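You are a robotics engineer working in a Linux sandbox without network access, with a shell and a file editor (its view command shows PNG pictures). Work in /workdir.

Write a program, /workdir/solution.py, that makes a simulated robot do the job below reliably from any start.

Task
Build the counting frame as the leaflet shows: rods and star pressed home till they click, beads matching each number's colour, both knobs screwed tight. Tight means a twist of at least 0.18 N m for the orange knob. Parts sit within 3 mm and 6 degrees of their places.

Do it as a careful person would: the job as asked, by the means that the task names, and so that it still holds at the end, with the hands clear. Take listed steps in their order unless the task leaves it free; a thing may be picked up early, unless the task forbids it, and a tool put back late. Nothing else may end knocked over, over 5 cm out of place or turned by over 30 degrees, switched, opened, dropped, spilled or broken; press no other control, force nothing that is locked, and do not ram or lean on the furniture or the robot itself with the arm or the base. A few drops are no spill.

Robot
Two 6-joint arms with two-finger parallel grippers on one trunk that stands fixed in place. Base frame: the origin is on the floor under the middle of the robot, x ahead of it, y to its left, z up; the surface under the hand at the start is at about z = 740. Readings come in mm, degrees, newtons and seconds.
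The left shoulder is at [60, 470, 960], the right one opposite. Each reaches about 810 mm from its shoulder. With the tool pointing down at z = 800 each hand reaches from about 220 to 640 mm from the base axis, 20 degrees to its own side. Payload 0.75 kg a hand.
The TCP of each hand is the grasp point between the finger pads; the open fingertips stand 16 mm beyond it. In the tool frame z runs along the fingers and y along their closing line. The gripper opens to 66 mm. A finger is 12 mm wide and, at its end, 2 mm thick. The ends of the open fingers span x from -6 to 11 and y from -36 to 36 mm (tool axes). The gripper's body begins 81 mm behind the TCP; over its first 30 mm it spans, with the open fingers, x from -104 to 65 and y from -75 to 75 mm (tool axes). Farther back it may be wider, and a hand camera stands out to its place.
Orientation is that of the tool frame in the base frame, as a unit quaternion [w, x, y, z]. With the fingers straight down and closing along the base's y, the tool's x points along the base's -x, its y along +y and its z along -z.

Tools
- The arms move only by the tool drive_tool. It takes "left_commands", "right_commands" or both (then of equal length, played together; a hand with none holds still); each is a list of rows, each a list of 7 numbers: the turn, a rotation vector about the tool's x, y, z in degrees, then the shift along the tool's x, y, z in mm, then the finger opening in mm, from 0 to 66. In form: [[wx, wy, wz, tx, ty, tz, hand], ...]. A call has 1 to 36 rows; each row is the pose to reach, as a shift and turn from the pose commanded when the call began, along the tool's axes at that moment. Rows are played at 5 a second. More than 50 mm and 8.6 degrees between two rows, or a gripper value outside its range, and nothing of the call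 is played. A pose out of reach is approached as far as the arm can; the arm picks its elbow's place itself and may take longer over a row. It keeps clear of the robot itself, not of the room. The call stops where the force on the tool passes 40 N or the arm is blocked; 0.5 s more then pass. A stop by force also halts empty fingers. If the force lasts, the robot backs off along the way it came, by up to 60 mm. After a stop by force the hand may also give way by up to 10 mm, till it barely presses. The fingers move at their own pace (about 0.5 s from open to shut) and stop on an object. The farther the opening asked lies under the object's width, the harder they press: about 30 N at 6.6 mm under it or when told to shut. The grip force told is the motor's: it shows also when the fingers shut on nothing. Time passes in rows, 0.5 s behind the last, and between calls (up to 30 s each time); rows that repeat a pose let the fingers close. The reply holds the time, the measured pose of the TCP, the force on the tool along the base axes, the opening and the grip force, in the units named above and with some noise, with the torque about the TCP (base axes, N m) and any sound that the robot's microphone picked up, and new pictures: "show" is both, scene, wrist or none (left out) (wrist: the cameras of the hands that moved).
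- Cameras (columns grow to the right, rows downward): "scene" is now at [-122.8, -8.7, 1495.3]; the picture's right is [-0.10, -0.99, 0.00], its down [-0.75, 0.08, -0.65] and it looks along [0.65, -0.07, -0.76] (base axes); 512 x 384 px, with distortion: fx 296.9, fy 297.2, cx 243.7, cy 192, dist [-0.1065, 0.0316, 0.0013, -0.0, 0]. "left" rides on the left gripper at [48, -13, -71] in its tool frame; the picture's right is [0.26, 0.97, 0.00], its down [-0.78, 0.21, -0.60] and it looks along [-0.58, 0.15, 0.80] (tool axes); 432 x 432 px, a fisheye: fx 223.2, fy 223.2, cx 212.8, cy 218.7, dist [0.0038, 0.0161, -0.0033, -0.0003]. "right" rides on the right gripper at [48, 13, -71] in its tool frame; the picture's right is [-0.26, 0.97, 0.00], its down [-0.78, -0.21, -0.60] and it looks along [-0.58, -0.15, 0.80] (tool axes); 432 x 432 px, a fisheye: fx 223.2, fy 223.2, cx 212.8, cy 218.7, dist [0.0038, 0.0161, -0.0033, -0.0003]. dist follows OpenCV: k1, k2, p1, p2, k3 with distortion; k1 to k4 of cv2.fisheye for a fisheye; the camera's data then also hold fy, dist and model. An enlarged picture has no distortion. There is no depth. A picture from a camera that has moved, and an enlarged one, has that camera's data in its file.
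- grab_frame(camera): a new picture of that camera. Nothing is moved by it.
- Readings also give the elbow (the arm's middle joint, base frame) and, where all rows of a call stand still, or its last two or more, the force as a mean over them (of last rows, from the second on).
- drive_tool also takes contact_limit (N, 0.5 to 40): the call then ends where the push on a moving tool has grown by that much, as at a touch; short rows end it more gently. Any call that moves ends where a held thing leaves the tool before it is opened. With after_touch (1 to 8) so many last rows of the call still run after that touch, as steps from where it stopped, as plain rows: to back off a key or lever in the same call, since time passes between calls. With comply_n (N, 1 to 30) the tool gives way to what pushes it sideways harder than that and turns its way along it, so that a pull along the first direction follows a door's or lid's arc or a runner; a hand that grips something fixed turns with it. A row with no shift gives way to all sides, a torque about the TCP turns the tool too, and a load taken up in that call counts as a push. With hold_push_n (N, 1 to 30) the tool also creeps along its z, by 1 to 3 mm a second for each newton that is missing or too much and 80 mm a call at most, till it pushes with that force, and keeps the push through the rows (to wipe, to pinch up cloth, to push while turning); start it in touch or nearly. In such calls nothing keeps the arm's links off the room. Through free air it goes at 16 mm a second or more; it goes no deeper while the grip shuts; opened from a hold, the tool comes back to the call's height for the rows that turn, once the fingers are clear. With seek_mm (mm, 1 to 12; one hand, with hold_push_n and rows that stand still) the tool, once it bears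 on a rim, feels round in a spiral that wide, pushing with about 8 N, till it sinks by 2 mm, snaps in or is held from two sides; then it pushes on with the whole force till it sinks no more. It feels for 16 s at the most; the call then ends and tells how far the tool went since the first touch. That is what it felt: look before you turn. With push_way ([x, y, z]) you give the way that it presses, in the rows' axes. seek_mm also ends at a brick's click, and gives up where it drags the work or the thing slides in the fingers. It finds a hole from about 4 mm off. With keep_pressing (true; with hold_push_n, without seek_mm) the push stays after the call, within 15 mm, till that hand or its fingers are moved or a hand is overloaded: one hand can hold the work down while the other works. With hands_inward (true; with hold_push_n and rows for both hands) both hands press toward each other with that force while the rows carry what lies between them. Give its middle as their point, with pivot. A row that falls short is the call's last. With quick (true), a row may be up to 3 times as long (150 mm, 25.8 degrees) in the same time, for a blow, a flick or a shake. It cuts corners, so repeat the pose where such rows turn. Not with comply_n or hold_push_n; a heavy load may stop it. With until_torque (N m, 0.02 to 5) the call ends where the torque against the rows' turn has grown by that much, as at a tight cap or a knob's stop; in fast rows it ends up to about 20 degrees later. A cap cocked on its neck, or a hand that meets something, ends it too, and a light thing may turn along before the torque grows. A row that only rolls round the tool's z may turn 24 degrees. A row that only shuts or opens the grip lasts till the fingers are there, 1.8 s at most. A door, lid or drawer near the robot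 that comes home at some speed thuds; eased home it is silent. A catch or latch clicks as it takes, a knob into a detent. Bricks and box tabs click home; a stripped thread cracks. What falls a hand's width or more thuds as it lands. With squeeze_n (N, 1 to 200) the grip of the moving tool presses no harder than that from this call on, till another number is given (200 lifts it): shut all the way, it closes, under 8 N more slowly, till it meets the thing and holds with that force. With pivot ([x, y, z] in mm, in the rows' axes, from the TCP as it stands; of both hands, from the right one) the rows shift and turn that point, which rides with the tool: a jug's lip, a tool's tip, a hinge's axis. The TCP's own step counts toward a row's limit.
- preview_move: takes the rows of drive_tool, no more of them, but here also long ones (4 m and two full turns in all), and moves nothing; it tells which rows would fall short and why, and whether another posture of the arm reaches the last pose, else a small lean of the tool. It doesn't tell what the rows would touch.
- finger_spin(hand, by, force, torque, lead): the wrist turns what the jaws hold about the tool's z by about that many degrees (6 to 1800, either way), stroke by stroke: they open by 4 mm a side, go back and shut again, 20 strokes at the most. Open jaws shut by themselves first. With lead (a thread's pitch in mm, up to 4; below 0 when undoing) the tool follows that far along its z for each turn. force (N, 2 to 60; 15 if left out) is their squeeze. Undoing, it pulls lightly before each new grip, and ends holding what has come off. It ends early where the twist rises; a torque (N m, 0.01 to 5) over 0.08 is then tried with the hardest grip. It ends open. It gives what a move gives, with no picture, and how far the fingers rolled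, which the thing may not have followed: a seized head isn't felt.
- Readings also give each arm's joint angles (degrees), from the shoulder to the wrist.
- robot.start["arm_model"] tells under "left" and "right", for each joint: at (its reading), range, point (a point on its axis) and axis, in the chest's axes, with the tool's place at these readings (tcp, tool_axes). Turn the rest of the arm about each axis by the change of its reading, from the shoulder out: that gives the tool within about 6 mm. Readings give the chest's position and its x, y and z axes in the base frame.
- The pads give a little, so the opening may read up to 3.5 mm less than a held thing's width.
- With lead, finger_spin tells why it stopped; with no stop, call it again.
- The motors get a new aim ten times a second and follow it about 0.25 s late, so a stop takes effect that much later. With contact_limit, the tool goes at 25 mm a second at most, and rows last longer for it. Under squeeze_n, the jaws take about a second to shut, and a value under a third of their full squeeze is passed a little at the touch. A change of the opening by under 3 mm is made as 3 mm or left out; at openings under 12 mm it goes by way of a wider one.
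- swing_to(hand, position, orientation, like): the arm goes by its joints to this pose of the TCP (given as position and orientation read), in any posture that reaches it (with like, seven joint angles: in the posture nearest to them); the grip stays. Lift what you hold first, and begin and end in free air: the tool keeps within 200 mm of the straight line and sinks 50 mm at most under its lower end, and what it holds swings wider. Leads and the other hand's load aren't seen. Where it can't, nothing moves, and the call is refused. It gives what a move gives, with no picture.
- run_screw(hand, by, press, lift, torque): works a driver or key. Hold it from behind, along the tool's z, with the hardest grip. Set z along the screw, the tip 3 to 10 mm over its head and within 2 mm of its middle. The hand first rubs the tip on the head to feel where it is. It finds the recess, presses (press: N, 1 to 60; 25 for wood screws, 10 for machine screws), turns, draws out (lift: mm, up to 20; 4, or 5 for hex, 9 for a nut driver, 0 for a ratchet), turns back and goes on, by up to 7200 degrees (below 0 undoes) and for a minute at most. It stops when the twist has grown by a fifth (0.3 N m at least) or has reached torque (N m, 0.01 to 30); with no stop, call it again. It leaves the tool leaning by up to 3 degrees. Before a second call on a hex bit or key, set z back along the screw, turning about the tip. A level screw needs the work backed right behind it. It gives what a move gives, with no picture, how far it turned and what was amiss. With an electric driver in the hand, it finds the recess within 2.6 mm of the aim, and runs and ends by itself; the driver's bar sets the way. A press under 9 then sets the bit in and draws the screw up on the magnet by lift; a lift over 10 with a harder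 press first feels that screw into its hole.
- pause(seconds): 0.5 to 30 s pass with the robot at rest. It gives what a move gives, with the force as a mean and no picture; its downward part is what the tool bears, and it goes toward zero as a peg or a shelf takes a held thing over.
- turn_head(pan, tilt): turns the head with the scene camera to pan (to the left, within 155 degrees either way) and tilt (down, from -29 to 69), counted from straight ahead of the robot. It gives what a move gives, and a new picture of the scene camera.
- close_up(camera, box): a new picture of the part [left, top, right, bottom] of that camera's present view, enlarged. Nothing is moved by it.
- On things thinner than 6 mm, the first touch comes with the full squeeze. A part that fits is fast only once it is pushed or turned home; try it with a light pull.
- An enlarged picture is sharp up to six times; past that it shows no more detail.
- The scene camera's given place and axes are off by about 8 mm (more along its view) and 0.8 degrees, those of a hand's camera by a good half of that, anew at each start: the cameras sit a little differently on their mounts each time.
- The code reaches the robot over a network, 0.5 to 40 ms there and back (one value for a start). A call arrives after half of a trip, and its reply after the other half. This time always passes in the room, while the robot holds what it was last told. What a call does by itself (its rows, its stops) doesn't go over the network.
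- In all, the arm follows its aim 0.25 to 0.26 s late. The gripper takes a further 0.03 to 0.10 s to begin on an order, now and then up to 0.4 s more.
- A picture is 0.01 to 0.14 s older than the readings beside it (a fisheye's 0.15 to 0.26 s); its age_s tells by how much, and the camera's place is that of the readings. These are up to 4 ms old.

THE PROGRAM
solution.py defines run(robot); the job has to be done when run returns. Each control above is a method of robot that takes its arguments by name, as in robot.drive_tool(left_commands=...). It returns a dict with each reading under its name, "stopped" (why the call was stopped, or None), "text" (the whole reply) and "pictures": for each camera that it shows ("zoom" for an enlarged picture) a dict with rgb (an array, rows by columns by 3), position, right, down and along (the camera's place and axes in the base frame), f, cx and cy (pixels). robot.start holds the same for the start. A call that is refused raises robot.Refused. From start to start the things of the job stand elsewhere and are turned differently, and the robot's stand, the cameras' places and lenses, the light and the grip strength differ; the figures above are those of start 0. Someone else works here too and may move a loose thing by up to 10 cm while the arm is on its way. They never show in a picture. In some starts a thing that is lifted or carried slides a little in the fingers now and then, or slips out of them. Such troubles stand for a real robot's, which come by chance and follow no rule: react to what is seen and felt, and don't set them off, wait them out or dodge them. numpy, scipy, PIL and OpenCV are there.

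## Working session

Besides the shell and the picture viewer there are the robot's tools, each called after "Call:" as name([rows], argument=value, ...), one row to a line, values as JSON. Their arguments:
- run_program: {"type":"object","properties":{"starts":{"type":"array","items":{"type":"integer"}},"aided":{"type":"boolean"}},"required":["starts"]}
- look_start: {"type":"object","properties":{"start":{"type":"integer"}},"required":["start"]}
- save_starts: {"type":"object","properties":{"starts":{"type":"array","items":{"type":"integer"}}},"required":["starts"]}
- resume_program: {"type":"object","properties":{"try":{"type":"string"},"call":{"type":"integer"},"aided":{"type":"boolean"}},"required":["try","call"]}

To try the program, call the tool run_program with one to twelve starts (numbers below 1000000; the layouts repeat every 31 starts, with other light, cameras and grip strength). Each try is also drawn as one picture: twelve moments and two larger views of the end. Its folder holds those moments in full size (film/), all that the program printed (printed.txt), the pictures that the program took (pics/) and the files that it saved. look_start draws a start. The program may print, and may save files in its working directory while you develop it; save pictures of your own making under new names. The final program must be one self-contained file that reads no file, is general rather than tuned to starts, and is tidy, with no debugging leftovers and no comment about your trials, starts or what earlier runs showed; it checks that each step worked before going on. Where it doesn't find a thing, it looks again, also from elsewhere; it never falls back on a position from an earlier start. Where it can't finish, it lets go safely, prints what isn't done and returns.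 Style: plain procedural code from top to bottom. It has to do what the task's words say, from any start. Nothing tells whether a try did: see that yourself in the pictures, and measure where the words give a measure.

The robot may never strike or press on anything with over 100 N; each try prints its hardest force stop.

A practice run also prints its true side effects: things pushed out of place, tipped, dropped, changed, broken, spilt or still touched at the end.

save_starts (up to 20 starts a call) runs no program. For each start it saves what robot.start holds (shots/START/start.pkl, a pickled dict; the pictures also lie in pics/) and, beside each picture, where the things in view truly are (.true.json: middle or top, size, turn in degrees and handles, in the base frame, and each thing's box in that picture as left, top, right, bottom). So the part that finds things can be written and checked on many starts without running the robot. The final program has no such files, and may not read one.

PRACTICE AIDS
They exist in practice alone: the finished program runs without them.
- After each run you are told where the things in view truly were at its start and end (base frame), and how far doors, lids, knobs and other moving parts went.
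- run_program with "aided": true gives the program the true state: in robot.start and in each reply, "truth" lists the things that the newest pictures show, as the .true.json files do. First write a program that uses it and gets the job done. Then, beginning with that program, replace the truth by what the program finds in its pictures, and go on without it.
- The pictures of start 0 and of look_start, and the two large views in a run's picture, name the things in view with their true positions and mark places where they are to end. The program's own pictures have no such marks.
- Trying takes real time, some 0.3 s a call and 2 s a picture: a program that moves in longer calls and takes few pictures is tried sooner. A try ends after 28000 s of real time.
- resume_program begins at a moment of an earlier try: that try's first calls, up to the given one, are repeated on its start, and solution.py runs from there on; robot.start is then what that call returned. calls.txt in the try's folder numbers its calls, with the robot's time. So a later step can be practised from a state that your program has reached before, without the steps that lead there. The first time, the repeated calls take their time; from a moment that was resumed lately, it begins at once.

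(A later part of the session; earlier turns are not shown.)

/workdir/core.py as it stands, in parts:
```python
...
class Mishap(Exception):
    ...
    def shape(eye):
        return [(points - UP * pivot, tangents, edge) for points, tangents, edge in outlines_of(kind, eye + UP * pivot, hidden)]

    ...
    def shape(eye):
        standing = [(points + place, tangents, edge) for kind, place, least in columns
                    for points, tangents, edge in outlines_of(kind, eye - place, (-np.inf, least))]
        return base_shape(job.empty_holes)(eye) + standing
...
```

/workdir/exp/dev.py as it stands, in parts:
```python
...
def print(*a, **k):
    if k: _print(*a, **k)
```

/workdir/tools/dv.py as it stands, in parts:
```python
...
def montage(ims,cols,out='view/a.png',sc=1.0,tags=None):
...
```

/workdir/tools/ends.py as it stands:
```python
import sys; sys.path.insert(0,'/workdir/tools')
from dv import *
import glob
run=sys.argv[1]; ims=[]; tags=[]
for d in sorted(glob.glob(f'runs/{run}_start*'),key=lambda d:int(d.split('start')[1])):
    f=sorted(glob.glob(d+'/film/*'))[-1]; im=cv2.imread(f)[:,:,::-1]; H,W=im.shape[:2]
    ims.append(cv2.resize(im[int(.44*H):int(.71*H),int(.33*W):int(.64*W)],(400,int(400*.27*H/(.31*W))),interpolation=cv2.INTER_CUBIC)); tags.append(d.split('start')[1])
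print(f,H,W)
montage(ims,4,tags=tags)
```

View /workdir/view/a.png

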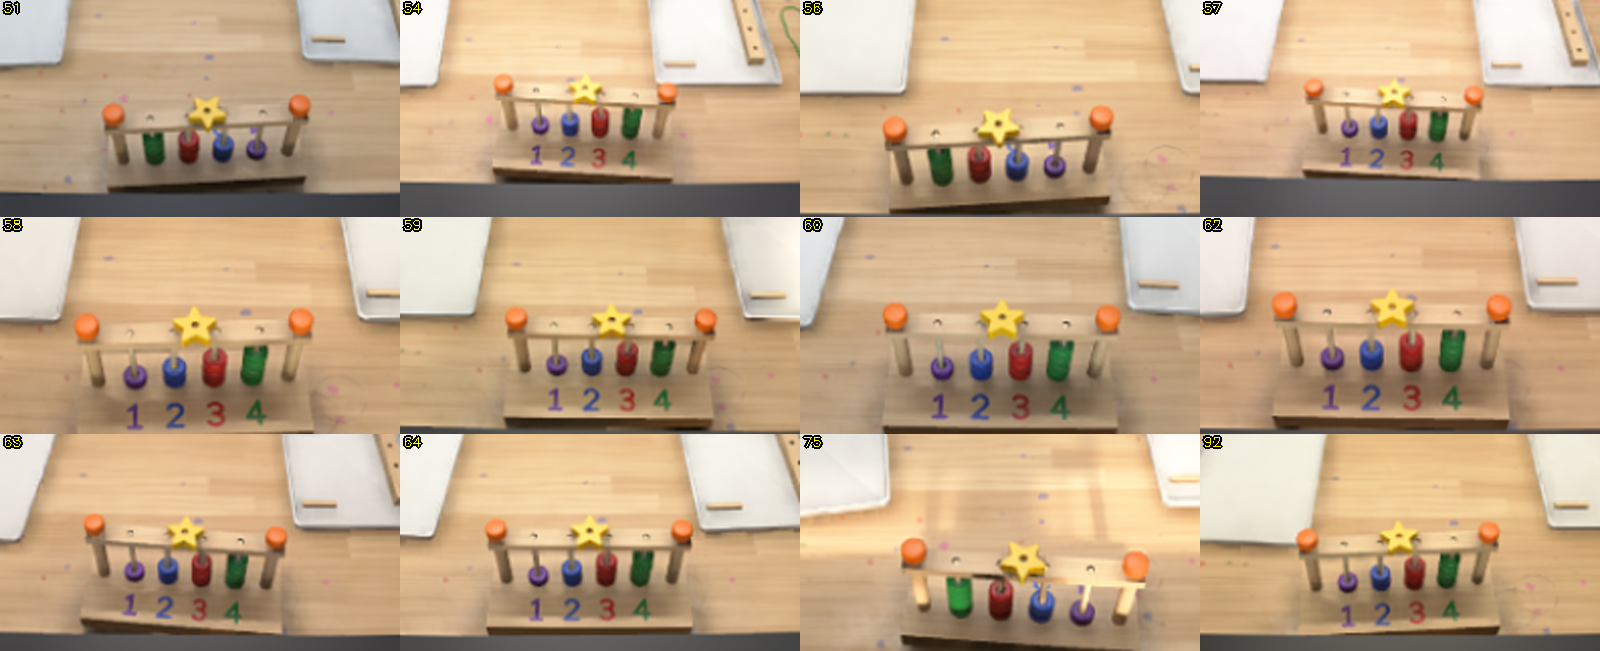

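View /workdir/runs/058_start75/film.png

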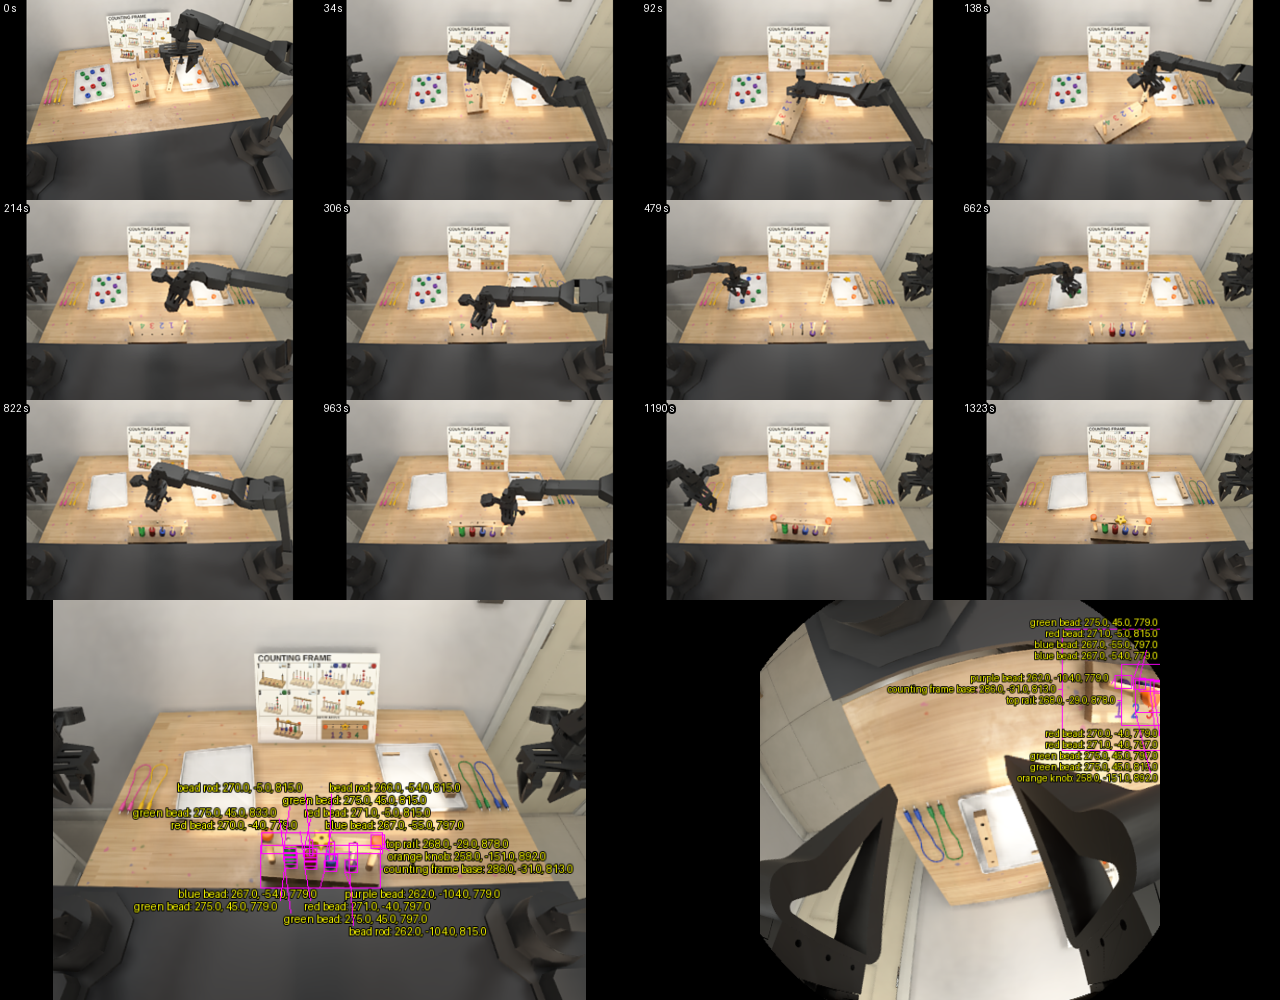

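```bash
cd /workdir && cat exp/full.py; ls runs/058_start51/pics | tail -8; grep -h -i 'star' runs/048_start3[1-6]/log.txt | grep -v survey | cut -c1-170 | tail -30
```

```text
def run(robot):
    robot = Spy(robot); job = new_job(robot)
    try: build(job); log('ALL DONE'); final_check(job)
    except Exception: log('FAILED', traceback.format_exc())
    try: empty_hands(job); final_pictures(job)
    except Exception: log('FAILED', traceback.format_exc())
919_zoom.json
919_zoom.png
939_zoom.json
939_zoom.png
946_zoom.json
946_zoom.png
949_zoom.json
949_zoom.png
[741 1219s] FINAL star off [-1.18  0.05  0.65 -1.31 -0.18 -0.09]
[754 1235s] CHECKPOINT the_star
[754 1235s] plans star 4.55 4.55 None
[754 1235s] PICK star right 4.55 62.0 [18.97 56.68 55.94 -4.42 59.19 31.39] tilt 9.22 [ 623.98 -298.28  749.9 ]
[758 1240s] look star support 0.99 111 step [-2.07  0.6   2.02 -0.73 -0.93  0.09]
[765 1251s] load star support 0.83 93 1 step [ 0.83 -0.04 -0.73 -0.22  0.08  3.03] grip [ 1.64 -4.04 11.69]
[780 1279s] look star support 0.88 100 step [-0.91 -0.57  0.32 -0.4  -0.51 -0.03]
[780 1279s] FINAL star off [-0.91 -0.57  0.32 -0.4  -0.51 -0.03]
[672 1054s] CHECKPOINT the_star
[672 1054s] plans star 4.36 4.36 None
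[672 1054s] PICK star right 4.36 62.0 [  5.44  55.45  59.01   2.49  59.32 -25.96] tilt 9.94 [ 640.12 -402.47  750.47]
[678 1067s] look star support 0.98 108 step [-1.33  1.84  4.57  0.19 -0.1  -0.52]
[688 1083s] load star support 0.81 86 1 step [ 0.68 -0.79 -1.13  0.39  0.29 -4.5 ] grip [ 0.98  3.21 11.14]
[707 1113s] look star support 0.89 100 step [ 0.8   0.71 -0.06  0.    0.29 -0.47]
[726 1140s] look star support 0.98 110 step [ 0.67  0.98 -0.03  0.02  0.41 -0.  ]
[726 1140s] FINAL star off [ 0.67  0.98 -0.03  0.02  0.41 -0.  ]
[658 1069s] CHECKPOINT the_star
[658 1069s] plans star 4.37 4.37 None
[658 1069s] PICK star right 4.37 62.0 [ 20.39  51.91  67.65 -14.64  42.96  36.51] tilt 19.68 [ 632.95 -303.13  750.31]
[662 1075s] look star support 0.98 110 step [-4.   -0.45  1.99 -0.43 -0.55 -0.12]
[669 1086s] load star support 0.84 89 1 step [-0.51  0.16 -0.5   0.4   0.01  2.04] grip [ 2.6  -3.84 12.49]
[692 1132s] look star support 0.89 101 step [-0.46 -0.68  0.43  0.09 -0.75 -0.31]
[692 1132s] FINAL star off [-0.46 -0.68  0.43  0.09 -0.75 -0.31]
[708 1117s] CHECKPOINT the_star
[708 1117s] plans star 5.07 5.07 None
[708 1117s] PICK star right 5.07 62.0 [15.59 53.4  62.71 -1.67 52.74 -9.44] tilt 9.06 [ 618.98 -326.33  750.16]
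[712 1122s] look star support 1.0 112 step [-2.34  0.62  3.45  0.56 -1.01  0.48]
[719 1133s] load star support 0.83 91 1 step [ 0.87 -0.42 -0.68  0.15  0.08 -2.53] grip [ 2.49  3.58 12.84]
[737 1166s] look star support 0.88 101 step [ 0.   -0.57  0.16 -0.31 -0.31 -0.03]
[737 1166s] FINAL star off [ 0.   -0.57  0.16 -0.31 -0.31 -0.03]
```

```bash
cd /workdir && cat > tools/staryaw.py <<'E'
import sys,glob,cv2,numpy as np
for d in sorted(glob.glob(f'runs/{sys.argv[1]}_start*'),key=lambda d:int(d.split('start')[1])):
    im=cv2.imread(sorted(glob.glob(d+'/film/*'))[-1]); H,W=im.shape[:2]
    c=cv2.resize(im[int(.44*H):int(.71*H),int(.33*W):int(.64*W)],None,fx=6,fy=6,interpolation=cv2.INTER_CUBIC); h=cv2.cvtColor(c,cv2.COLOR_BGR2HSV)
    def blobs(m,k):
        n,l,s,ce=cv2.connectedComponentsWithStats(m.astype(np.uint8)); o=np.argsort(-s[1:,4])[:k]+1; return [l==i for i in o],ce[o]
    st,sc=blobs((h[...,0]>=19)&(h[...,0]<34)&(h[...,1]>135)&(h[...,2]>110),1); kn,kc=blobs((h[...,0]>4)&(h[...,0]<15)&(h[...,1]>150)&(h[...,2]>140),2)
    if len(st)<1 or len(kn)<2: print(d,'not found'); continue
    y,x=np.nonzero(st[0]); k=np.sqrt(np.var(x)/np.var(y)); z=(x-x.mean())+1j*k*(y-y.mean()); a=np.degrees(np.angle((z**5).sum()))/5
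    v=kc[1]-kc[0]; r=np.degrees(np.arctan(k*v[1]/v[0])); e=(a-r-90+18)%36-18
    print(d.split('start')[1],f'star turned {e:+.1f} deg against the rail; off the knobs\' middle {(sc[0]-kc.mean(0))@v/np.linalg.norm(v)**2*244:+.1f} mm')
E
python3 tools/staryaw.py 058
```

```text
51 star turned -0.3 deg against the rail; off the knobs' middle -0.4 mm
54 star turned -8.1 deg against the rail; off the knobs' middle +1.0 mm
56 star turned +10.8 deg against the rail; off the knobs' middle +0.1 mm
57 star turned -5.0 deg against the rail; off the knobs' middle -0.7 mm
58 star turned -0.8 deg against the rail; off the knobs' middle +1.2 mm
59 star turned -1.0 deg against the rail; off the knobs' middle -0.7 mm
60 star turned -0.2 deg against the rail; off the knobs' middle -0.8 mm
62 star turned +0.4 deg against the rail; off the knobs' middle +0.5 mm
63 star turned +0.8 deg against the rail; off the knobs' middle -0.6 mm
64 star turned +0.4 deg against the rail; off the knobs' middle -1.2 mm
75 star turned -1.0 deg against the rail; off the knobs' middle +0.3 mm
92 star turned -1.1 deg against the rail; off the knobs' middle -1.2 mm
```

```bash
cd /workdir && cat > /tmp/t3.py <<'E'
import sys; sys.path.insert(0,'/workdir/tools')
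from dv import *
import glob
ims=[];ms=[];tags=[]
for s in (54,56,57,51,60):
    im=cv2.imread(sorted(glob.glob(f'runs/058_start{s}/film/*'))[-1]); H,W=im.shape[:2]
    c=cv2.resize(im[int(.44*H):int(.71*H),int(.33*W):int(.64*W)],None,fx=6,fy=6,interpolation=cv2.INTER_CUBIC); h=cv2.cvtColor(c,cv2.COLOR_BGR2HSV)
    m=(h[...,0]>=19)&(h[...,0]<34)&(h[...,1]>135)&(h[...,2]>110)
    n,l,st,ce=cv2.connectedComponentsWithStats(m.astype(np.uint8)); i=np.argmax(st[1:,4])+1; x,y=ce[i].astype(int)
    ims.append(c[max(y-110,0):y+110,x-150:x+150,::-1]); ms.append(np.dstack([(l==i)[max(y-110,0):y+110,x-150:x+150]*255]*3)); tags.append(s)
montage(ims+ms,5,tags=tags*2)
E
python3 /tmp/t3.py
```

```text
(no output)
```

View /workdir/view/a.png

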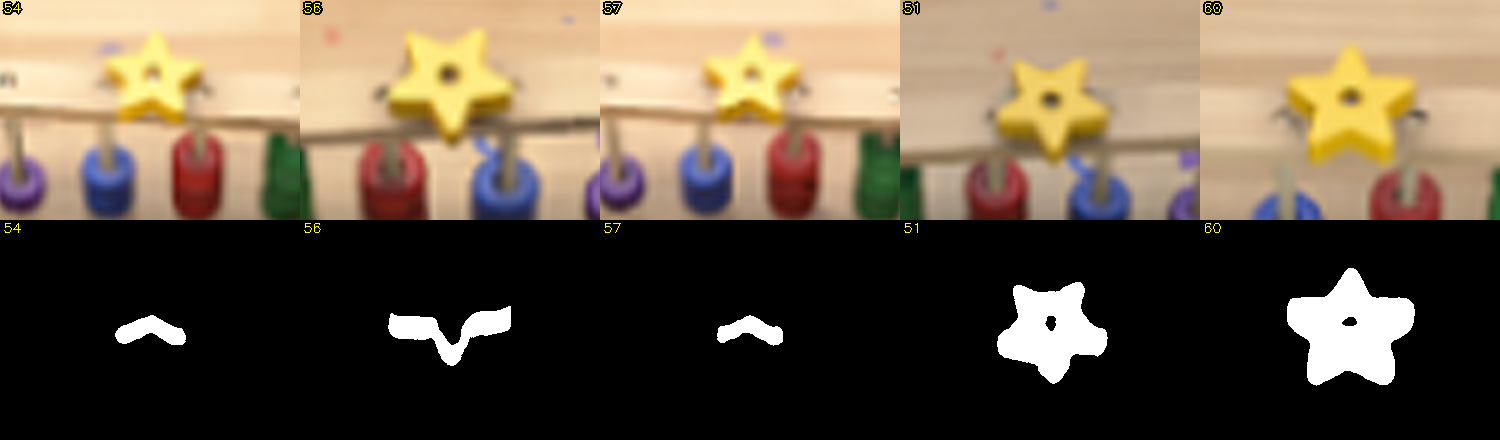

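```bash
cd /workdir && python3 - <<'E'
s=open('tools/staryaw.py').read()
s=s.replace("st,sc=blobs((h[...,0]>=19)&(h[...,0]<34)&(h[...,1]>135)&(h[...,2]>110),1)","f=c.astype(float); st,sc=blobs((h[...,0]>=20)&(h[...,0]<36)&(f[...,1]-f[...,0]>0.30*f[...,1]+8)&(h[...,2]>110),1)")
s=s.replace("print(d.split('start')[1],f'star","print(d.split('start')[1],f'aspect {k:.2f}',f'star")
open('tools/staryaw.py','w').write(s)
E
python3 tools/staryaw.py 058
```

```text
51 aspect 1.11 star turned -0.1 deg against the rail; off the knobs' middle -0.6 mm
54 aspect 1.05 star turned +0.0 deg against the rail; off the knobs' middle +0.4 mm
56 aspect 1.19 star turned -0.4 deg against the rail; off the knobs' middle +0.1 mm
57 aspect 1.10 star turned +0.3 deg against the rail; off the knobs' middle -0.4 mm
58 aspect 1.07 star turned -0.5 deg against the rail; off the knobs' middle +1.0 mm
59 aspect 1.12 star turned -1.5 deg against the rail; off the knobs' middle -0.7 mm
60 aspect 1.11 star turned -0.3 deg against the rail; off the knobs' middle -0.8 mm
62 aspect 1.08 star turned +0.6 deg against the rail; off the knobs' middle +0.5 mm
63 aspect 1.04 star turned +1.3 deg against the rail; off the knobs' middle -0.4 mm
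64 aspect 1.08 star turned +0.4 deg against the rail; off the knobs' middle -0.8 mm
75 aspect 1.13 star turned +0.2 deg against the rail; off the knobs' middle +1.3 mm
92 aspect 1.05 star turned -0.9 deg against the rail; off the knobs' middle -1.1 mm
```

```bash
cd /workdir; cmp solution.py runs/solution_058.py
```

```text
(no output)
```

Call:
run_program(starts=[65,66,67,68,69,70,71,72,73,74,76,77])

```text
start 65: the program ran to its end; ended at 1135 s after 712 calls; force stops 0; side effects: none; picture: runs/059_start65/film.png
truly, at the start (base frame, mm): counting frame base middle [517.0, -68.0, 813.0], turned 145.0 degrees; purple bead middle [580.0, 236.0, 754.0], turned 95.0 degrees; blue bead middle [461.0, 293.0, 754.0], turned -90.0 degrees; blue bead middle [659.0, 260.0, 754.0], turned -90.0 degrees; red bead middle [508.0, 254.0, 754.0], turned 74.0 degrees; red bead middle [659.0, 194.0, 754.0], turned -90.0 degrees; red bead middle [527.0, 326.0, 754.0], turned -90.0 degrees; green bead middle [461.0, 227.0, 754.0], turned -90.0 degrees; green bead middle [659.0, 326.0, 754.0], turned -90.0 degrees; green bead middle [527.0, 194.0, 754.0], turned -90.0 degrees; green bead middle [593.0, 293.0, 754.0], turned -90.0 degrees; top rail middle [560.0, -330.0, 763.0], turned 0.0 degrees; bead rod middle [485.0, -478.0, 812.0], turned -90.0 degrees; bead rod middle [535.0, -478.0, 812.0], turned -90.0 degrees; bead rod middle [585.0, -478.0, 812.0], turned -90.0 degrees; bead rod middle [635.0, -478.0, 812.0], turned -90.0 degrees
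truly, at the end (base frame, mm): counting frame base middle [272.0, -7.0, 813.0], turned 92.0 degrees; purple bead middle [257.0, -82.0, 779.0], turned 39.0 degrees; blue bead middle [256.0, -33.0, 779.0], turned -148.0 degrees; blue bead middle [256.0, -32.0, 797.0], turned -146.0 degrees; red bead middle [254.0, 17.0, 779.0], turned 19.0 degrees; red bead middle [253.0, 17.0, 815.0], turned -132.0 degrees; red bead middle [254.0, 18.0, 797.0], turned -116.0 degrees; green bead middle [252.0, 67.0, 779.0], turned -134.0 degrees; green bead middle [252.0, 68.0, 833.0], turned -173.0 degrees; green bead middle [252.0, 67.0, 797.0], turned -134.0 degrees; green bead middle [251.0, 67.0, 815.0], turned -147.0 degrees; top rail middle [254.0, -7.0, 878.0], turned 92.0 degrees; bead rod middle [255.0, -33.0, 815.0], turned -29.0 degrees; bead rod middle [257.0, -83.0, 815.0], turned -28.0 degrees; orange knob middle [259.0, -130.0, 892.0], turned -139.0 degrees; orange knob middle [249.0, 114.0, 892.0], turned -161.0 degrees
The counting frame is built.

start 66: the program ran to its end; ended at 1299 s after 806 calls; force stops 0; side effects: none; picture: runs/059_start66/film.png
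truly, at the start (base frame, mm): counting frame base middle [497.0, 54.0, 813.0], turned -24.0 degrees; purple bead middle [566.0, 341.0, 754.0], turned 167.0 degrees; blue bead middle [442.0, 389.0, 754.0], turned -91.0 degrees; blue bead middle [639.0, 353.0, 754.0], turned -91.0 degrees; red bead middle [508.0, 355.0, 754.0], turned -91.0 degrees; red bead middle [638.0, 287.0, 754.0], turned -91.0 degrees; red bead middle [509.0, 421.0, 754.0], turned -91.0 degrees; green bead middle [441.0, 323.0, 754.0], turned -91.0 degrees; green bead middle [641.0, 419.0, 754.0], turned -91.0 degrees; green bead middle [506.0, 289.0, 754.0], turned -91.0 degrees; green bead middle [574.0, 387.0, 754.0], turned -91.0 degrees; top rail middle [560.0, -230.0, 763.0], turned 0.0 degrees; bead rod middle [485.0, -378.0, 812.0], turned -90.0 degrees; bead rod middle [535.0, -378.0, 812.0], turned -90.0 degrees; bead rod middle [585.0, -378.0, 812.0], turned -90.0 degrees; bead rod middle [635.0, -378.0, 812.0], turned -90.0 degrees
truly, at the end (base frame, mm): counting frame base middle [275.0, 2.0, 813.0], turned -90.0 degrees; purple bead middle [293.0, 76.0, 779.0], turned 167.0 degrees; blue bead middle [293.0, 27.0, 797.0], turned -82.0 degrees; blue bead middle [293.0, 26.0, 779.0], turned -135.0 degrees; red bead middle [294.0, -22.0, 779.0], turned -136.0 degrees; red bead middle [294.0, -23.0, 815.0], turned -120.0 degrees; red bead middle [294.0, -23.0, 797.0], turned -149.0 degrees; green bead middle [293.0, -72.0, 833.0], turned -168.0 degrees; green bead middle [293.0, -72.0, 815.0], turned -156.0 degrees; green bead middle [293.0, -72.0, 779.0], turned -137.0 degrees; green bead middle [293.0, -72.0, 797.0], turned -152.0 degrees; top rail middle [293.0, 1.0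, 878.0], turned 90.0 degrees; bead rod middle [293.0, 77.0, 815.0], turned -29.0 degrees; bead rod middle [293.0, -23.0, 815.0], turned -47.0 degrees; bead rod middle [293.0, 27.0, 815.0], turned -42.0 degrees; bead rod middle [293.0, -73.0, 815.0], turned -45.0 degrees
While drawing the base: stopped in row 20 (left hand): the held thing left the tool; the commanded pose is now the measured one.
At the blue bead: the blue bead is not where it was.
The counting frame is built.

start 67: the program ran to its end; ended at 1203 s after 755 calls; force stops 1, the hardest at 40 N; side effects: none; picture: runs/059_start67/film.png
truly, at the start (base frame, mm): counting frame base middle [523.0, 56.0, 813.0], turned -171.0 degrees; purple bead middle [593.0, 327.0, 754.0], turned -90.0 degrees; blue bead middle [461.0, 393.0, 754.0], turned -90.0 degrees; blue bead middle [659.0, 360.0, 754.0], turned -90.0 degrees; red bead middle [527.0, 360.0, 754.0], turned -90.0 degrees; red bead middle [659.0, 294.0, 754.0], turned -90.0 degrees; red bead middle [527.0, 426.0, 754.0], turned -90.0 degrees; green bead middle [461.0, 327.0, 754.0], turned -90.0 degrees; green bead middle [659.0, 426.0, 754.0], turned -90.0 degrees; green bead middle [527.0, 294.0, 754.0], turned -90.0 degrees; green bead middle [587.0, 416.0, 754.0], turned 61.0 degrees; top rail middle [499.0, -130.0, 750.0], turned 7.0 degrees; bead rod middle [473.0, -383.0, 812.0], turned -93.0 degrees; bead rod middle [523.0, -386.0, 812.0], turned -93.0 degrees; bead rod middle [573.0, -389.0, 812.0], turned -93.0 degrees; bead rod middle [623.0, -392.0, 812.0], turned -93.0 degrees
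truly, at the end (base frame, mm): counting frame base middle [272.0, -5.0, 813.0], turned -93.0 degrees; purple bead middle [294.0, 68.0, 779.0], turned -140.0 degrees; blue bead middle [292.0, 18.0, 779.0], turned -168.0 degrees; blue bead middle [292.0, 18.0, 797.0], turned -140.0 degrees; red bead middle [289.0, -31.0, 779.0], turned -140.0 degrees; red bead middle [289.0, -31.0, 815.0], turned -135.0 degrees; red bead middle [288.0, -31.0, 797.0], turned 153.0 degrees; green bead middle [286.0, -81.0, 779.0], turned -139.0 degrees; green bead middle [286.0, -82.0, 833.0], turned -154.0 degrees; green bead middle [287.0, -81.0, 797.0], turned -141.0 degrees; green bead middle [286.0, -82.0, 815.0], turned -4.0 degrees; top rail middle [290.0, -7.0, 878.0], turned 87.0 degrees; bead rod middle [295.0, 69.0, 815.0], turned -39.0 degrees; bead rod middle [292.0, 19.0, 815.0], turned -35.0 degrees; bead rod middle [289.0, -31.0, 815.0], turned -49.0 degrees; orange knob middle [297.0, 116.0, 892.0], turned 173.0 degrees
The counting frame is built.

start 68: the program ran to its end; ended at 1165 s after 731 calls; force stops 0; side effects: none; picture: runs/059_start68/film.png
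truly, at the start (base frame, mm): counting frame base middle [545.0, 72.0, 813.0], turned -97.0 degrees; purple bead middle [570.0, 327.0, 754.0], turned -89.0 degrees; blue bead middle [438.0, 392.0, 754.0], turned -89.0 degrees; blue bead middle [636.0, 361.0, 754.0], turned -89.0 degrees; red bead middle [528.0, 357.0, 754.0], turned -89.0 degrees; red bead middle [637.0, 295.0, 754.0], turned -89.0 degrees; red bead middle [503.0, 426.0, 754.0], turned -89.0 degrees; green bead middle [438.0, 326.0, 754.0], turned -89.0 degrees; green bead middle [635.0, 427.0, 754.0], turned -89.0 degrees; green bead middle [505.0, 294.0, 754.0], turned -89.0 degrees; green bead middle [570.0, 393.0, 754.0], turned -89.0 degrees; top rail middle [543.0, -192.0, 765.0], turned 165.0 degrees; bead rod middle [485.0, -378.0, 812.0], turned -90.0 degrees; bead rod middle [535.0, -378.0, 812.0], turned -90.0 degrees; bead rod middle [585.0, -378.0, 812.0], turned -90.0 degrees; bead rod middle [635.0, -378.0, 812.0], turned -90.0 degrees
truly, at the end (base frame, mm): counting frame base middle [273.0, -9.0, 813.0], turned -96.0 degrees; purple bead middle [299.0, 63.0, 779.0], turned 154.0 degrees; blue bead middle [293.0, 14.0, 779.0], turned -141.0 degrees; blue bead middle [293.0, 14.0, 797.0], turned -141.0 degrees; red bead middle [287.0, -35.0, 779.0], turned -143.0 degrees; red bead middle [287.0, -35.0, 815.0], turned -141.0 degrees; red bead middle [288.0, -36.0, 797.0], turned 157.0 degrees; green bead middle [282.0, -85.0, 797.0], turned -138.0 degrees; green bead middle [282.0, -86.0, 833.0], turned -173.0 degrees; green bead middle [282.0, -85.0, 779.0], turned -142.0 degrees; green bead middle [283.0, -85.0, 815.0], turned -164.0 degrees; top rail middle [291.0, -12.0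, 878.0], turned -96.0 degrees; bead rod middle [299.0, 64.0, 815.0], turned -36.0 degrees; bead rod middle [293.0, 14.0, 815.0], turned -36.0 degrees; bead rod middle [288.0, -36.0, 815.0], turned -35.0 degrees; bead rod middle [282.0, -85.0, 815.0], turned -35.0 degrees
The counting frame is built.

start 69: the program ran to its end; ended at 1269 s after 787 calls; force stops 0; side effects: none; picture: runs/059_start69/film.png
truly, at the start (base frame, mm): counting frame base middle [554.0, -99.0, 813.0], turned -83.0 degrees; purple bead middle [593.0, 227.0, 754.0], turned -90.0 degrees; blue bead middle [461.0, 293.0, 754.0], turned -90.0 degrees; blue bead middle [659.0, 260.0, 754.0], turned -90.0 degrees; red bead middle [520.0, 240.0, 754.0], turned -12.0 degrees; red bead middle [659.0, 194.0, 754.0], turned -90.0 degrees; red bead middle [527.0, 326.0, 754.0], turned -90.0 degrees; green bead middle [461.0, 227.0, 754.0], turned -90.0 degrees; green bead middle [659.0, 326.0, 754.0], turned -90.0 degrees; green bead middle [527.0, 194.0, 754.0], turned -90.0 degrees; green bead middle [587.0, 306.0, 754.0], turned -100.0 degrees; top rail middle [561.0, -339.0, 763.0], turned -3.0 degrees; bead rod middle [479.0, -483.0, 812.0], turned -93.0 degrees; bead rod middle [529.0, -486.0, 812.0], turned -93.0 degrees; bead rod middle [579.0, -488.0, 812.0], turned -93.0 degrees; bead rod middle [629.0, -491.0, 812.0], turned -93.0 degrees
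truly, at the end (base frame, mm): counting frame base middle [281.0, 5.0, 813.0], turned -86.0 degrees; purple bead middle [293.0, 81.0, 779.0], turned -120.0 degrees; blue bead middle [297.0, 31.0, 779.0], turned -127.0 degrees; blue bead middle [297.0, 32.0, 797.0], turned -131.0 degrees; red bead middle [300.0, -18.0, 779.0], turned -38.0 degrees; red bead middle [300.0, -18.0, 815.0], turned -130.0 degrees; red bead middle [301.0, -18.0, 797.0], turned -97.0 degrees; green bead middle [305.0, -67.0, 797.0], turned -131.0 degrees; green bead middle [305.0, -68.0, 833.0], turned -162.0 degrees; green bead middle [305.0, -67.0, 779.0], turned -129.0 degrees; green bead middle [304.0, -68.0, 815.0], turned -155.0 degrees; top rail middle [299.0, 6.0, 878.0], turned 94.0 degrees; bead rod middle [301.0, -18.0, 815.0], turned -35.0 degrees; bead rod middle [297.0, 32.0, 815.0], turned -36.0 degrees; bead rod middle [293.0, 82.0, 815.0], turned -40.0 degrees; bead rod middle [304.0, -68.0, 815.0], turned -34.0 degrees
The counting frame is built.

start 70: the program ran to its end; ended at 1277 s after 790 calls; force stops 0; side effects: none; picture: runs/059_start70/film.png
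truly, at the start (base frame, mm): counting frame base middle [553.0, 83.0, 813.0], turned -65.0 degrees; purple bead middle [593.0, 377.0, 754.0], turned -90.0 degrees; blue bead middle [461.0, 443.0, 754.0], turned -90.0 degrees; blue bead middle [659.0, 410.0, 754.0], turned -90.0 degrees; red bead middle [527.0, 410.0, 754.0], turned -90.0 degrees; red bead middle [659.0, 344.0, 754.0], turned -90.0 degrees; red bead middle [527.0, 476.0, 754.0], turned -90.0 degrees; green bead middle [461.0, 377.0, 754.0], turned -90.0 degrees; green bead middle [659.0, 476.0, 754.0], turned -90.0 degrees; green bead middle [527.0, 344.0, 754.0], turned -90.0 degrees; green bead middle [593.0, 443.0, 754.0], turned -90.0 degrees; top rail middle [559.0, -411.0, 752.0], turned 179.0 degrees; bead rod middle [485.0, -328.0, 812.0], turned -90.0 degrees; bead rod middle [535.0, -328.0, 812.0], turned -90.0 degrees; bead rod middle [585.0, -328.0, 812.0], turned -90.0 degrees; bead rod middle [635.0, -328.0, 812.0], turned -90.0 degrees
truly, at the end (base frame, mm): counting frame base middle [291.0, -8.0, 813.0], turned -90.0 degrees; purple bead middle [309.0, 66.0, 779.0], turned -139.0 degrees; blue bead middle [310.0, 17.0, 779.0], turned -141.0 degrees; blue bead middle [310.0, 17.0, 797.0], turned -141.0 degrees; red bead middle [309.0, -34.0, 779.0], turned -149.0 degrees; red bead middle [309.0, -33.0, 815.0], turned -147.0 degrees; red bead middle [310.0, -33.0, 797.0], turned 41.0 degrees; green bead middle [310.0, -83.0, 815.0], turned 101.0 degrees; green bead middle [310.0, -84.0, 833.0], turned 165.0 degrees; green bead middle [310.0, -83.0, 797.0], turned 174.0 degrees; green bead middle [308.0, -83.0, 779.0], turned -161.0 degrees; top rail middle [309.0, -9.0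, 878.0], turned -90.0 degrees; bead rod middle [309.0, 67.0, 815.0], turned -43.0 degrees; bead rod middle [309.0, 17.0, 815.0], turned -40.0 degrees; bead rod middle [309.0, -33.0, 815.0], turned -62.0 degrees; orange knob middle [309.0, 114.0, 892.0], turned -131.0 degrees
The counting frame is built.

start 71: the program ran to its end; ended at 1173 s after 732 calls; force stops 0; side effects: none; picture: runs/059_start71/film.png
truly, at the start (base frame, mm): counting frame base middle [506.0, 13.0, 813.0], turned -48.0 degrees; purple bead middle [593.0, 327.0, 754.0], turned -90.0 degrees; blue bead middle [461.0, 393.0, 754.0], turned -90.0 degrees; blue bead middle [659.0, 360.0, 754.0], turned -90.0 degrees; red bead middle [527.0, 360.0, 754.0], turned -90.0 degrees; red bead middle [659.0, 294.0, 754.0], turned -90.0 degrees; red bead middle [527.0, 426.0, 754.0], turned -90.0 degrees; green bead middle [461.0, 327.0, 754.0], turned -90.0 degrees; green bead middle [659.0, 426.0, 754.0], turned -90.0 degrees; green bead middle [527.0, 294.0, 754.0], turned -90.0 degrees; green bead middle [593.0, 393.0, 754.0], turned -90.0 degrees; top rail middle [560.0, -230.0, 763.0], turned 0.0 degrees; bead rod middle [485.0, -378.0, 812.0], turned -90.0 degrees; bead rod middle [535.0, -378.0, 812.0], turned -90.0 degrees; bead rod middle [585.0, -378.0, 812.0], turned -90.0 degrees; bead rod middle [635.0, -378.0, 812.0], turned -90.0 degrees
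truly, at the end (base frame, mm): counting frame base middle [272.0, -11.0, 813.0], turned -94.0 degrees; purple bead middle [296.0, 63.0, 779.0], turned -145.0 degrees; blue bead middle [292.0, 13.0, 779.0], turned -139.0 degrees; blue bead middle [291.0, 13.0, 797.0], turned -138.0 degrees; red bead middle [289.0, -37.0, 779.0], turned -141.0 degrees; red bead middle [289.0, -37.0, 815.0], turned -148.0 degrees; red bead middle [288.0, -37.0, 797.0], turned -97.0 degrees; green bead middle [286.0, -86.0, 815.0], turned -138.0 degrees; green bead middle [286.0, -87.0, 833.0], turned -149.0 degrees; green bead middle [286.0, -86.0, 797.0], turned -138.0 degrees; green bead middle [286.0, -87.0, 779.0], turned -124.0 degrees; top rail middle [290.0, -12.0, 878.0], turned 86.0 degrees; bead rod middle [295.0, 63.0, 815.0], turned -28.0 degrees; bead rod middle [292.0, 13.0, 815.0], turned -48.0 degrees; bead rod middle [288.0, -37.0, 815.0], turned -49.0 degrees; bead rod middle [285.0, -87.0, 815.0], turned -48.0 degrees
The counting frame is built.

start 72: the program ran to its end; ended at 1172 s after 732 calls; force stops 0; side effects: none; picture: runs/059_start72/film.png
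truly, at the start (base frame, mm): counting frame base middle [527.0, -12.0, 813.0], turned -89.0 degrees; purple bead middle [566.0, 298.0, 754.0], turned -92.0 degrees; blue bead middle [436.0, 368.0, 754.0], turned -92.0 degrees; blue bead middle [633.0, 328.0, 754.0], turned -92.0 degrees; red bead middle [501.0, 333.0, 754.0], turned -92.0 degrees; red bead middle [631.0, 263.0, 754.0], turned -92.0 degrees; red bead middle [503.0, 399.0, 754.0], turned -92.0 degrees; green bead middle [434.0, 302.0, 754.0], turned -92.0 degrees; green bead middle [635.0, 394.0, 754.0], turned -92.0 degrees; green bead middle [499.0, 267.0, 754.0], turned -92.0 degrees; green bead middle [568.0, 364.0, 754.0], turned -92.0 degrees; top rail middle [560.0, -280.0, 763.0], turned 0.0 degrees; bead rod middle [485.0, -428.0, 812.0], turned -90.0 degrees; bead rod middle [535.0, -428.0, 812.0], turned -90.0 degrees; bead rod middle [585.0, -428.0, 812.0], turned -90.0 degrees; bead rod middle [635.0, -428.0, 812.0], turned -90.0 degrees
truly, at the end (base frame, mm): counting frame base middle [294.0, -11.0, 813.0], turned -98.0 degrees; purple bead middle [323.0, 61.0, 779.0], turned -147.0 degrees; blue bead middle [316.0, 12.0, 779.0], turned -144.0 degrees; blue bead middle [316.0, 12.0, 797.0], turned -161.0 degrees; red bead middle [309.0, -38.0, 779.0], turned -145.0 degrees; red bead middle [309.0, -37.0, 815.0], turned -143.0 degrees; red bead middle [309.0, -37.0, 797.0], turned -161.0 degrees; green bead middle [302.0, -87.0, 833.0], turned 71.0 degrees; green bead middle [302.0, -87.0, 779.0], turned -173.0 degrees; green bead middle [302.0, -87.0, 815.0], turned -174.0 degrees; green bead middle [302.0, -87.0, 797.0], turned -168.0 degrees; top rail middle [312.0, -14.0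, 878.0], turned 82.0 degrees; bead rod middle [316.0, 12.0, 815.0], turned -23.0 degrees; bead rod middle [309.0, -38.0, 815.0], turned -22.0 degrees; bead rod middle [322.0, 61.0, 815.0], turned -21.0 degrees; orange knob middle [329.0, 108.0, 892.0], turned 70.0 degrees
At the rod: the rod is not where it was.
The counting frame is built.

start 73: the program ran to its end; ended at 1223 s after 778 calls; force stops 0; side effects: none; picture: runs/059_start73/film.png
truly, at the start (base frame, mm): counting frame base middle [585.0, 20.0, 813.0], turned 91.0 degrees; purple bead middle [575.0, 315.0, 754.0], turned 83.0 degrees; blue bead middle [450.0, 394.0, 754.0], turned -86.0 degrees; blue bead middle [649.0, 373.0, 754.0], turned -86.0 degrees; red bead middle [501.0, 379.0, 754.0], turned 91.0 degrees; red bead middle [653.0, 307.0, 754.0], turned -86.0 degrees; red bead middle [513.0, 431.0, 754.0], turned -86.0 degrees; green bead middle [454.0, 328.0, 754.0], turned -86.0 degrees; green bead middle [645.0, 439.0, 754.0], turned -86.0 degrees; green bead middle [522.0, 299.0, 754.0], turned -86.0 degrees; green bead middle [581.0, 402.0, 754.0], turned -86.0 degrees; top rail middle [533.0, -225.0, 765.0], turned 168.0 degrees; bead rod middle [470.0, -389.0, 812.0], turned -95.0 degrees; bead rod middle [520.0, -393.0, 812.0], turned -95.0 degrees; bead rod middle [569.0, -397.0, 812.0], turned -95.0 degrees; bead rod middle [619.0, -402.0, 812.0], turned -95.0 degrees
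truly, at the end (base frame, mm): counting frame base middle [277.0, -11.0, 813.0], turned 91.0 degrees; purple bead middle [261.0, -85.0, 779.0], turned 22.0 degrees; blue bead middle [259.0, -36.0, 779.0], turned -147.0 degrees; blue bead middle [261.0, -36.0, 797.0], turned -142.0 degrees; red bead middle [259.0, 15.0, 779.0], turned -1.0 degrees; red bead middle [260.0, 14.0, 815.0], turned -139.0 degrees; red bead middle [260.0, 15.0, 797.0], turned 153.0 degrees; green bead middle [259.0, 65.0, 797.0], turned -130.0 degrees; green bead middle [259.0, 65.0, 833.0], turned -163.0 degrees; green bead middle [259.0, 64.0, 779.0], turned -131.0 degrees; green bead middle [259.0, 65.0, 815.0], turned -143.0 degrees; top rail middle [260.0, -10.0, 878.0], turned -89.0 degrees; bead rod middle [260.0, -36.0, 815.0], turned -45.0 degrees; bead rod middle [259.0, 64.0, 815.0], turned -39.0 degrees; bead rod middle [259.0, 14.0, 815.0], turned -38.0 degrees; bead rod middle [260.0, -86.0, 815.0], turned -41.0 degrees
At the knob: the knob is not where it was.
The counting frame is built.

start 74: the program ran to its end; ended at 1184 s after 746 calls; force stops 0; side effects: none; picture: runs/059_start74/film.png
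truly, at the start (base frame, mm): counting frame base middle [508.0, -14.0, 813.0], turned -162.0 degrees; purple bead middle [600.0, 202.0, 754.0], turned -109.0 degrees; blue bead middle [461.0, 293.0, 754.0], turned -90.0 degrees; blue bead middle [659.0, 260.0, 754.0], turned -90.0 degrees; red bead middle [527.0, 260.0, 754.0], turned -90.0 degrees; red bead middle [659.0, 194.0, 754.0], turned -90.0 degrees; red bead middle [527.0, 326.0, 754.0], turned -90.0 degrees; green bead middle [461.0, 227.0, 754.0], turned -90.0 degrees; green bead middle [659.0, 326.0, 754.0], turned -90.0 degrees; green bead middle [527.0, 194.0, 754.0], turned -90.0 degrees; green bead middle [593.0, 293.0, 754.0], turned -90.0 degrees; top rail middle [560.0, -330.0, 763.0], turned 0.0 degrees; bead rod middle [485.0, -478.0, 812.0], turned -90.0 degrees; bead rod middle [535.0, -478.0, 812.0], turned -90.0 degrees; bead rod middle [585.0, -478.0, 812.0], turned -90.0 degrees; bead rod middle [635.0, -478.0, 812.0], turned -90.0 degrees
truly, at the end (base frame, mm): counting frame base middle [274.0, -12.0, 813.0], turned -95.0 degrees; purple bead middle [299.0, 60.0, 779.0], turned -144.0 degrees; blue bead middle [294.0, 11.0, 779.0], turned -125.0 degrees; blue bead middle [295.0, 11.0, 797.0], turned -145.0 degrees; red bead middle [290.0, -38.0, 779.0], turned -126.0 degrees; red bead middle [289.0, -39.0, 815.0], turned -127.0 degrees; red bead middle [289.0, -38.0, 797.0], turned -97.0 degrees; green bead middle [285.0, -89.0, 815.0], turned -125.0 degrees; green bead middle [285.0, -89.0, 833.0], turned -158.0 degrees; green bead middle [285.0, -89.0, 779.0], turned -124.0 degrees; green bead middle [284.0, -89.0, 797.0], turned -136.0 degrees; top rail middle [292.0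, -14.0, 878.0], turned 85.0 degrees; bead rod middle [290.0, -38.0, 815.0], turned -47.0 degrees; bead rod middle [294.0, 11.0, 815.0], turned -64.0 degrees; bead rod middle [299.0, 61.0, 815.0], turned -37.0 degrees; orange knob middle [303.0, 108.0, 892.0], turned -75.0 degrees
The counting frame is built.

start 76: the program ran to its end; ended at 1319 s after 801 calls; force stops 0; side effects: none; picture: runs/059_start76/film.png
truly, at the start (base frame, mm): counting frame base middle [536.0, 103.0, 813.0], turned -126.0 degrees; purple bead middle [591.0, 398.0, 754.0], turned 10.0 degrees; blue bead middle [461.0, 443.0, 754.0], turned -90.0 degrees; blue bead middle [659.0, 410.0, 754.0], turned -90.0 degrees; red bead middle [507.0, 407.0, 754.0], turned -15.0 degrees; red bead middle [659.0, 344.0, 754.0], turned -90.0 degrees; red bead middle [527.0, 476.0, 754.0], turned -90.0 degrees; green bead middle [461.0, 377.0, 754.0], turned -90.0 degrees; green bead middle [659.0, 476.0, 754.0], turned -90.0 degrees; green bead middle [527.0, 344.0, 754.0], turned -90.0 degrees; green bead middle [583.0, 462.0, 754.0], turned 76.0 degrees; top rail middle [503.0, -116.0, 764.0], turned -117.0 degrees; bead rod middle [480.0, -327.0, 812.0], turned -90.0 degrees; bead rod middle [530.0, -327.0, 812.0], turned -90.0 degrees; bead rod middle [580.0, -328.0, 812.0], turned -90.0 degrees; bead rod middle [629.0, -328.0, 812.0], turned -90.0 degrees
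truly, at the end (base frame, mm): counting frame base middle [297.0, -4.0, 813.0], turned -92.0 degrees; purple bead middle [318.0, 71.0, 779.0], turned -53.0 degrees; blue bead middle [316.0, 21.0, 779.0], turned -153.0 degrees; blue bead middle [316.0, 21.0, 797.0], turned -156.0 degrees; red bead middle [313.0, -29.0, 779.0], turned -81.0 degrees; red bead middle [313.0, -29.0, 815.0], turned -141.0 degrees; red bead middle [313.0, -30.0, 797.0], turned 146.0 degrees; green bead middle [311.0, -79.0, 833.0], turned 70.0 degrees; green bead middle [312.0, -79.0, 797.0], turned -167.0 degrees; green bead middle [311.0, -80.0, 815.0], turned -111.0 degrees; green bead middle [312.0, -79.0, 779.0], turned 42.0 degrees; top rail middle [315.0, -5.0, 878.0], turned -92.0 degrees; bead rod middle [314.0, -30.0, 815.0], turned -47.0 degrees; bead rod middle [318.0, 70.0, 815.0], turned -46.0 degrees; bead rod middle [316.0, 20.0, 815.0], turned -47.0 degrees; orange knob middle [320.0, 117.0, 892.0], turned -128.0 degrees
At the star: the star is not where it was.
The counting frame is built.

start 77: the program ran to its end; ended at 1272 s after 798 calls; force stops 0; side effects: none; picture: runs/059_start77/film.png
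truly, at the start (base frame, mm): counting frame base middle [502.0, 24.0, 813.0], turned 18.0 degrees; purple bead middle [583.0, 329.0, 754.0], turned -92.0 degrees; blue bead middle [453.0, 399.0, 754.0], turned -92.0 degrees; blue bead middle [650.0, 361.0, 754.0], turned -92.0 degrees; red bead middle [518.0, 364.0, 754.0], turned -92.0 degrees; red bead middle [648.0, 295.0, 754.0], turned -92.0 degrees; red bead middle [520.0, 430.0, 754.0], turned -92.0 degrees; green bead middle [451.0, 333.0, 754.0], turned -92.0 degrees; green bead middle [652.0, 427.0, 754.0], turned -92.0 degrees; green bead middle [517.0, 298.0, 754.0], turned -92.0 degrees; green bead middle [585.0, 395.0, 754.0], turned -92.0 degrees; top rail middle [494.0, -151.0, 750.0], turned 178.0 degrees; bead rod middle [482.0, -396.0, 812.0], turned -90.0 degrees; bead rod middle [532.0, -396.0, 812.0], turned -90.0 degrees; bead rod middle [582.0, -396.0, 812.0], turned -90.0 degrees; bead rod middle [632.0, -396.0, 812.0], turned -90.0 degrees
truly, at the end (base frame, mm): counting frame base middle [282.0, 4.0, 813.0], turned 91.0 degrees; purple bead middle [266.0, -71.0, 779.0], turned -149.0 degrees; blue bead middle [265.0, -21.0, 779.0], turned -152.0 degrees; blue bead middle [266.0, -21.0, 797.0], turned -153.0 degrees; red bead middle [264.0, 28.0, 779.0], turned -132.0 degrees; red bead middle [264.0, 29.0, 815.0], turned -160.0 degrees; red bead middle [265.0, 28.0, 797.0], turned -154.0 degrees; green bead middle [263.0, 78.0, 779.0], turned -136.0 degrees; green bead middle [262.0, 78.0, 833.0], turned -178.0 degrees; green bead middle [263.0, 79.0, 797.0], turned -118.0 degrees; green bead middle [262.0, 78.0, 815.0], turned -175.0 degrees; top rail middle [265.0, 4.0, 878.0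], turned -89.0 degrees; bead rod middle [266.0, -72.0, 815.0], turned -41.0 degrees; bead rod middle [265.0, -22.0, 815.0], turned -43.0 degrees; bead rod middle [264.0, 28.0, 815.0], turned -44.0 degrees; orange knob middle [262.0, 125.0, 892.0], turned -154.0 degrees
While drawing the base: stopped in row 17 (left hand): the held thing left the tool; the commanded pose is now the measured one.
At the red bead: the red bead is not where it was.
The counting frame is built.
```

```bash
cd /workdir; python3 tools/staryaw.py 059; python3 tools/ends.py 059; head -3 runs/059_start67/calls.txt | cut -c1-250; grep -n -i 'stop' runs/059_start67/calls.txt | cut -c1-300 | head
```

```text
65 aspect 1.14 star turned +0.2 deg against the rail; off the knobs' middle -0.0 mm
66 aspect 1.04 star turned -0.3 deg against the rail; off the knobs' middle -0.4 mm
67 aspect 1.06 star turned -0.0 deg against the rail; off the knobs' middle -0.0 mm
68 aspect 1.05 star turned +0.4 deg against the rail; off the knobs' middle +0.2 mm
69 aspect 1.06 star turned -0.5 deg against the rail; off the knobs' middle +1.3 mm
70 aspect 1.22 star turned +1.3 deg against the rail; off the knobs' middle -1.5 mm
71 aspect 1.16 star turned -0.1 deg against the rail; off the knobs' middle +0.2 mm
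72 aspect 1.07 star turned +1.2 deg against the rail; off the knobs' middle +1.2 mm
73 aspect 1.17 star turned +0.5 deg against the rail; off the knobs' middle +0.2 mm
74 aspect 1.05 star turned +0.5 deg against the rail; off the knobs' middle -0.1 mm
76 aspect 1.10 star turned +0.6 deg against the rail; off the knobs' middle -0.7 mm
77 aspect 1.17 star turned +0.5 deg against the rail; off the knobs' middle -0.8 mm
runs/059_start77/film/11_1272s.png 400 640
1 1.6 s swing_to
2 3.2 s swing_to
3 4.4 s turn_head
```

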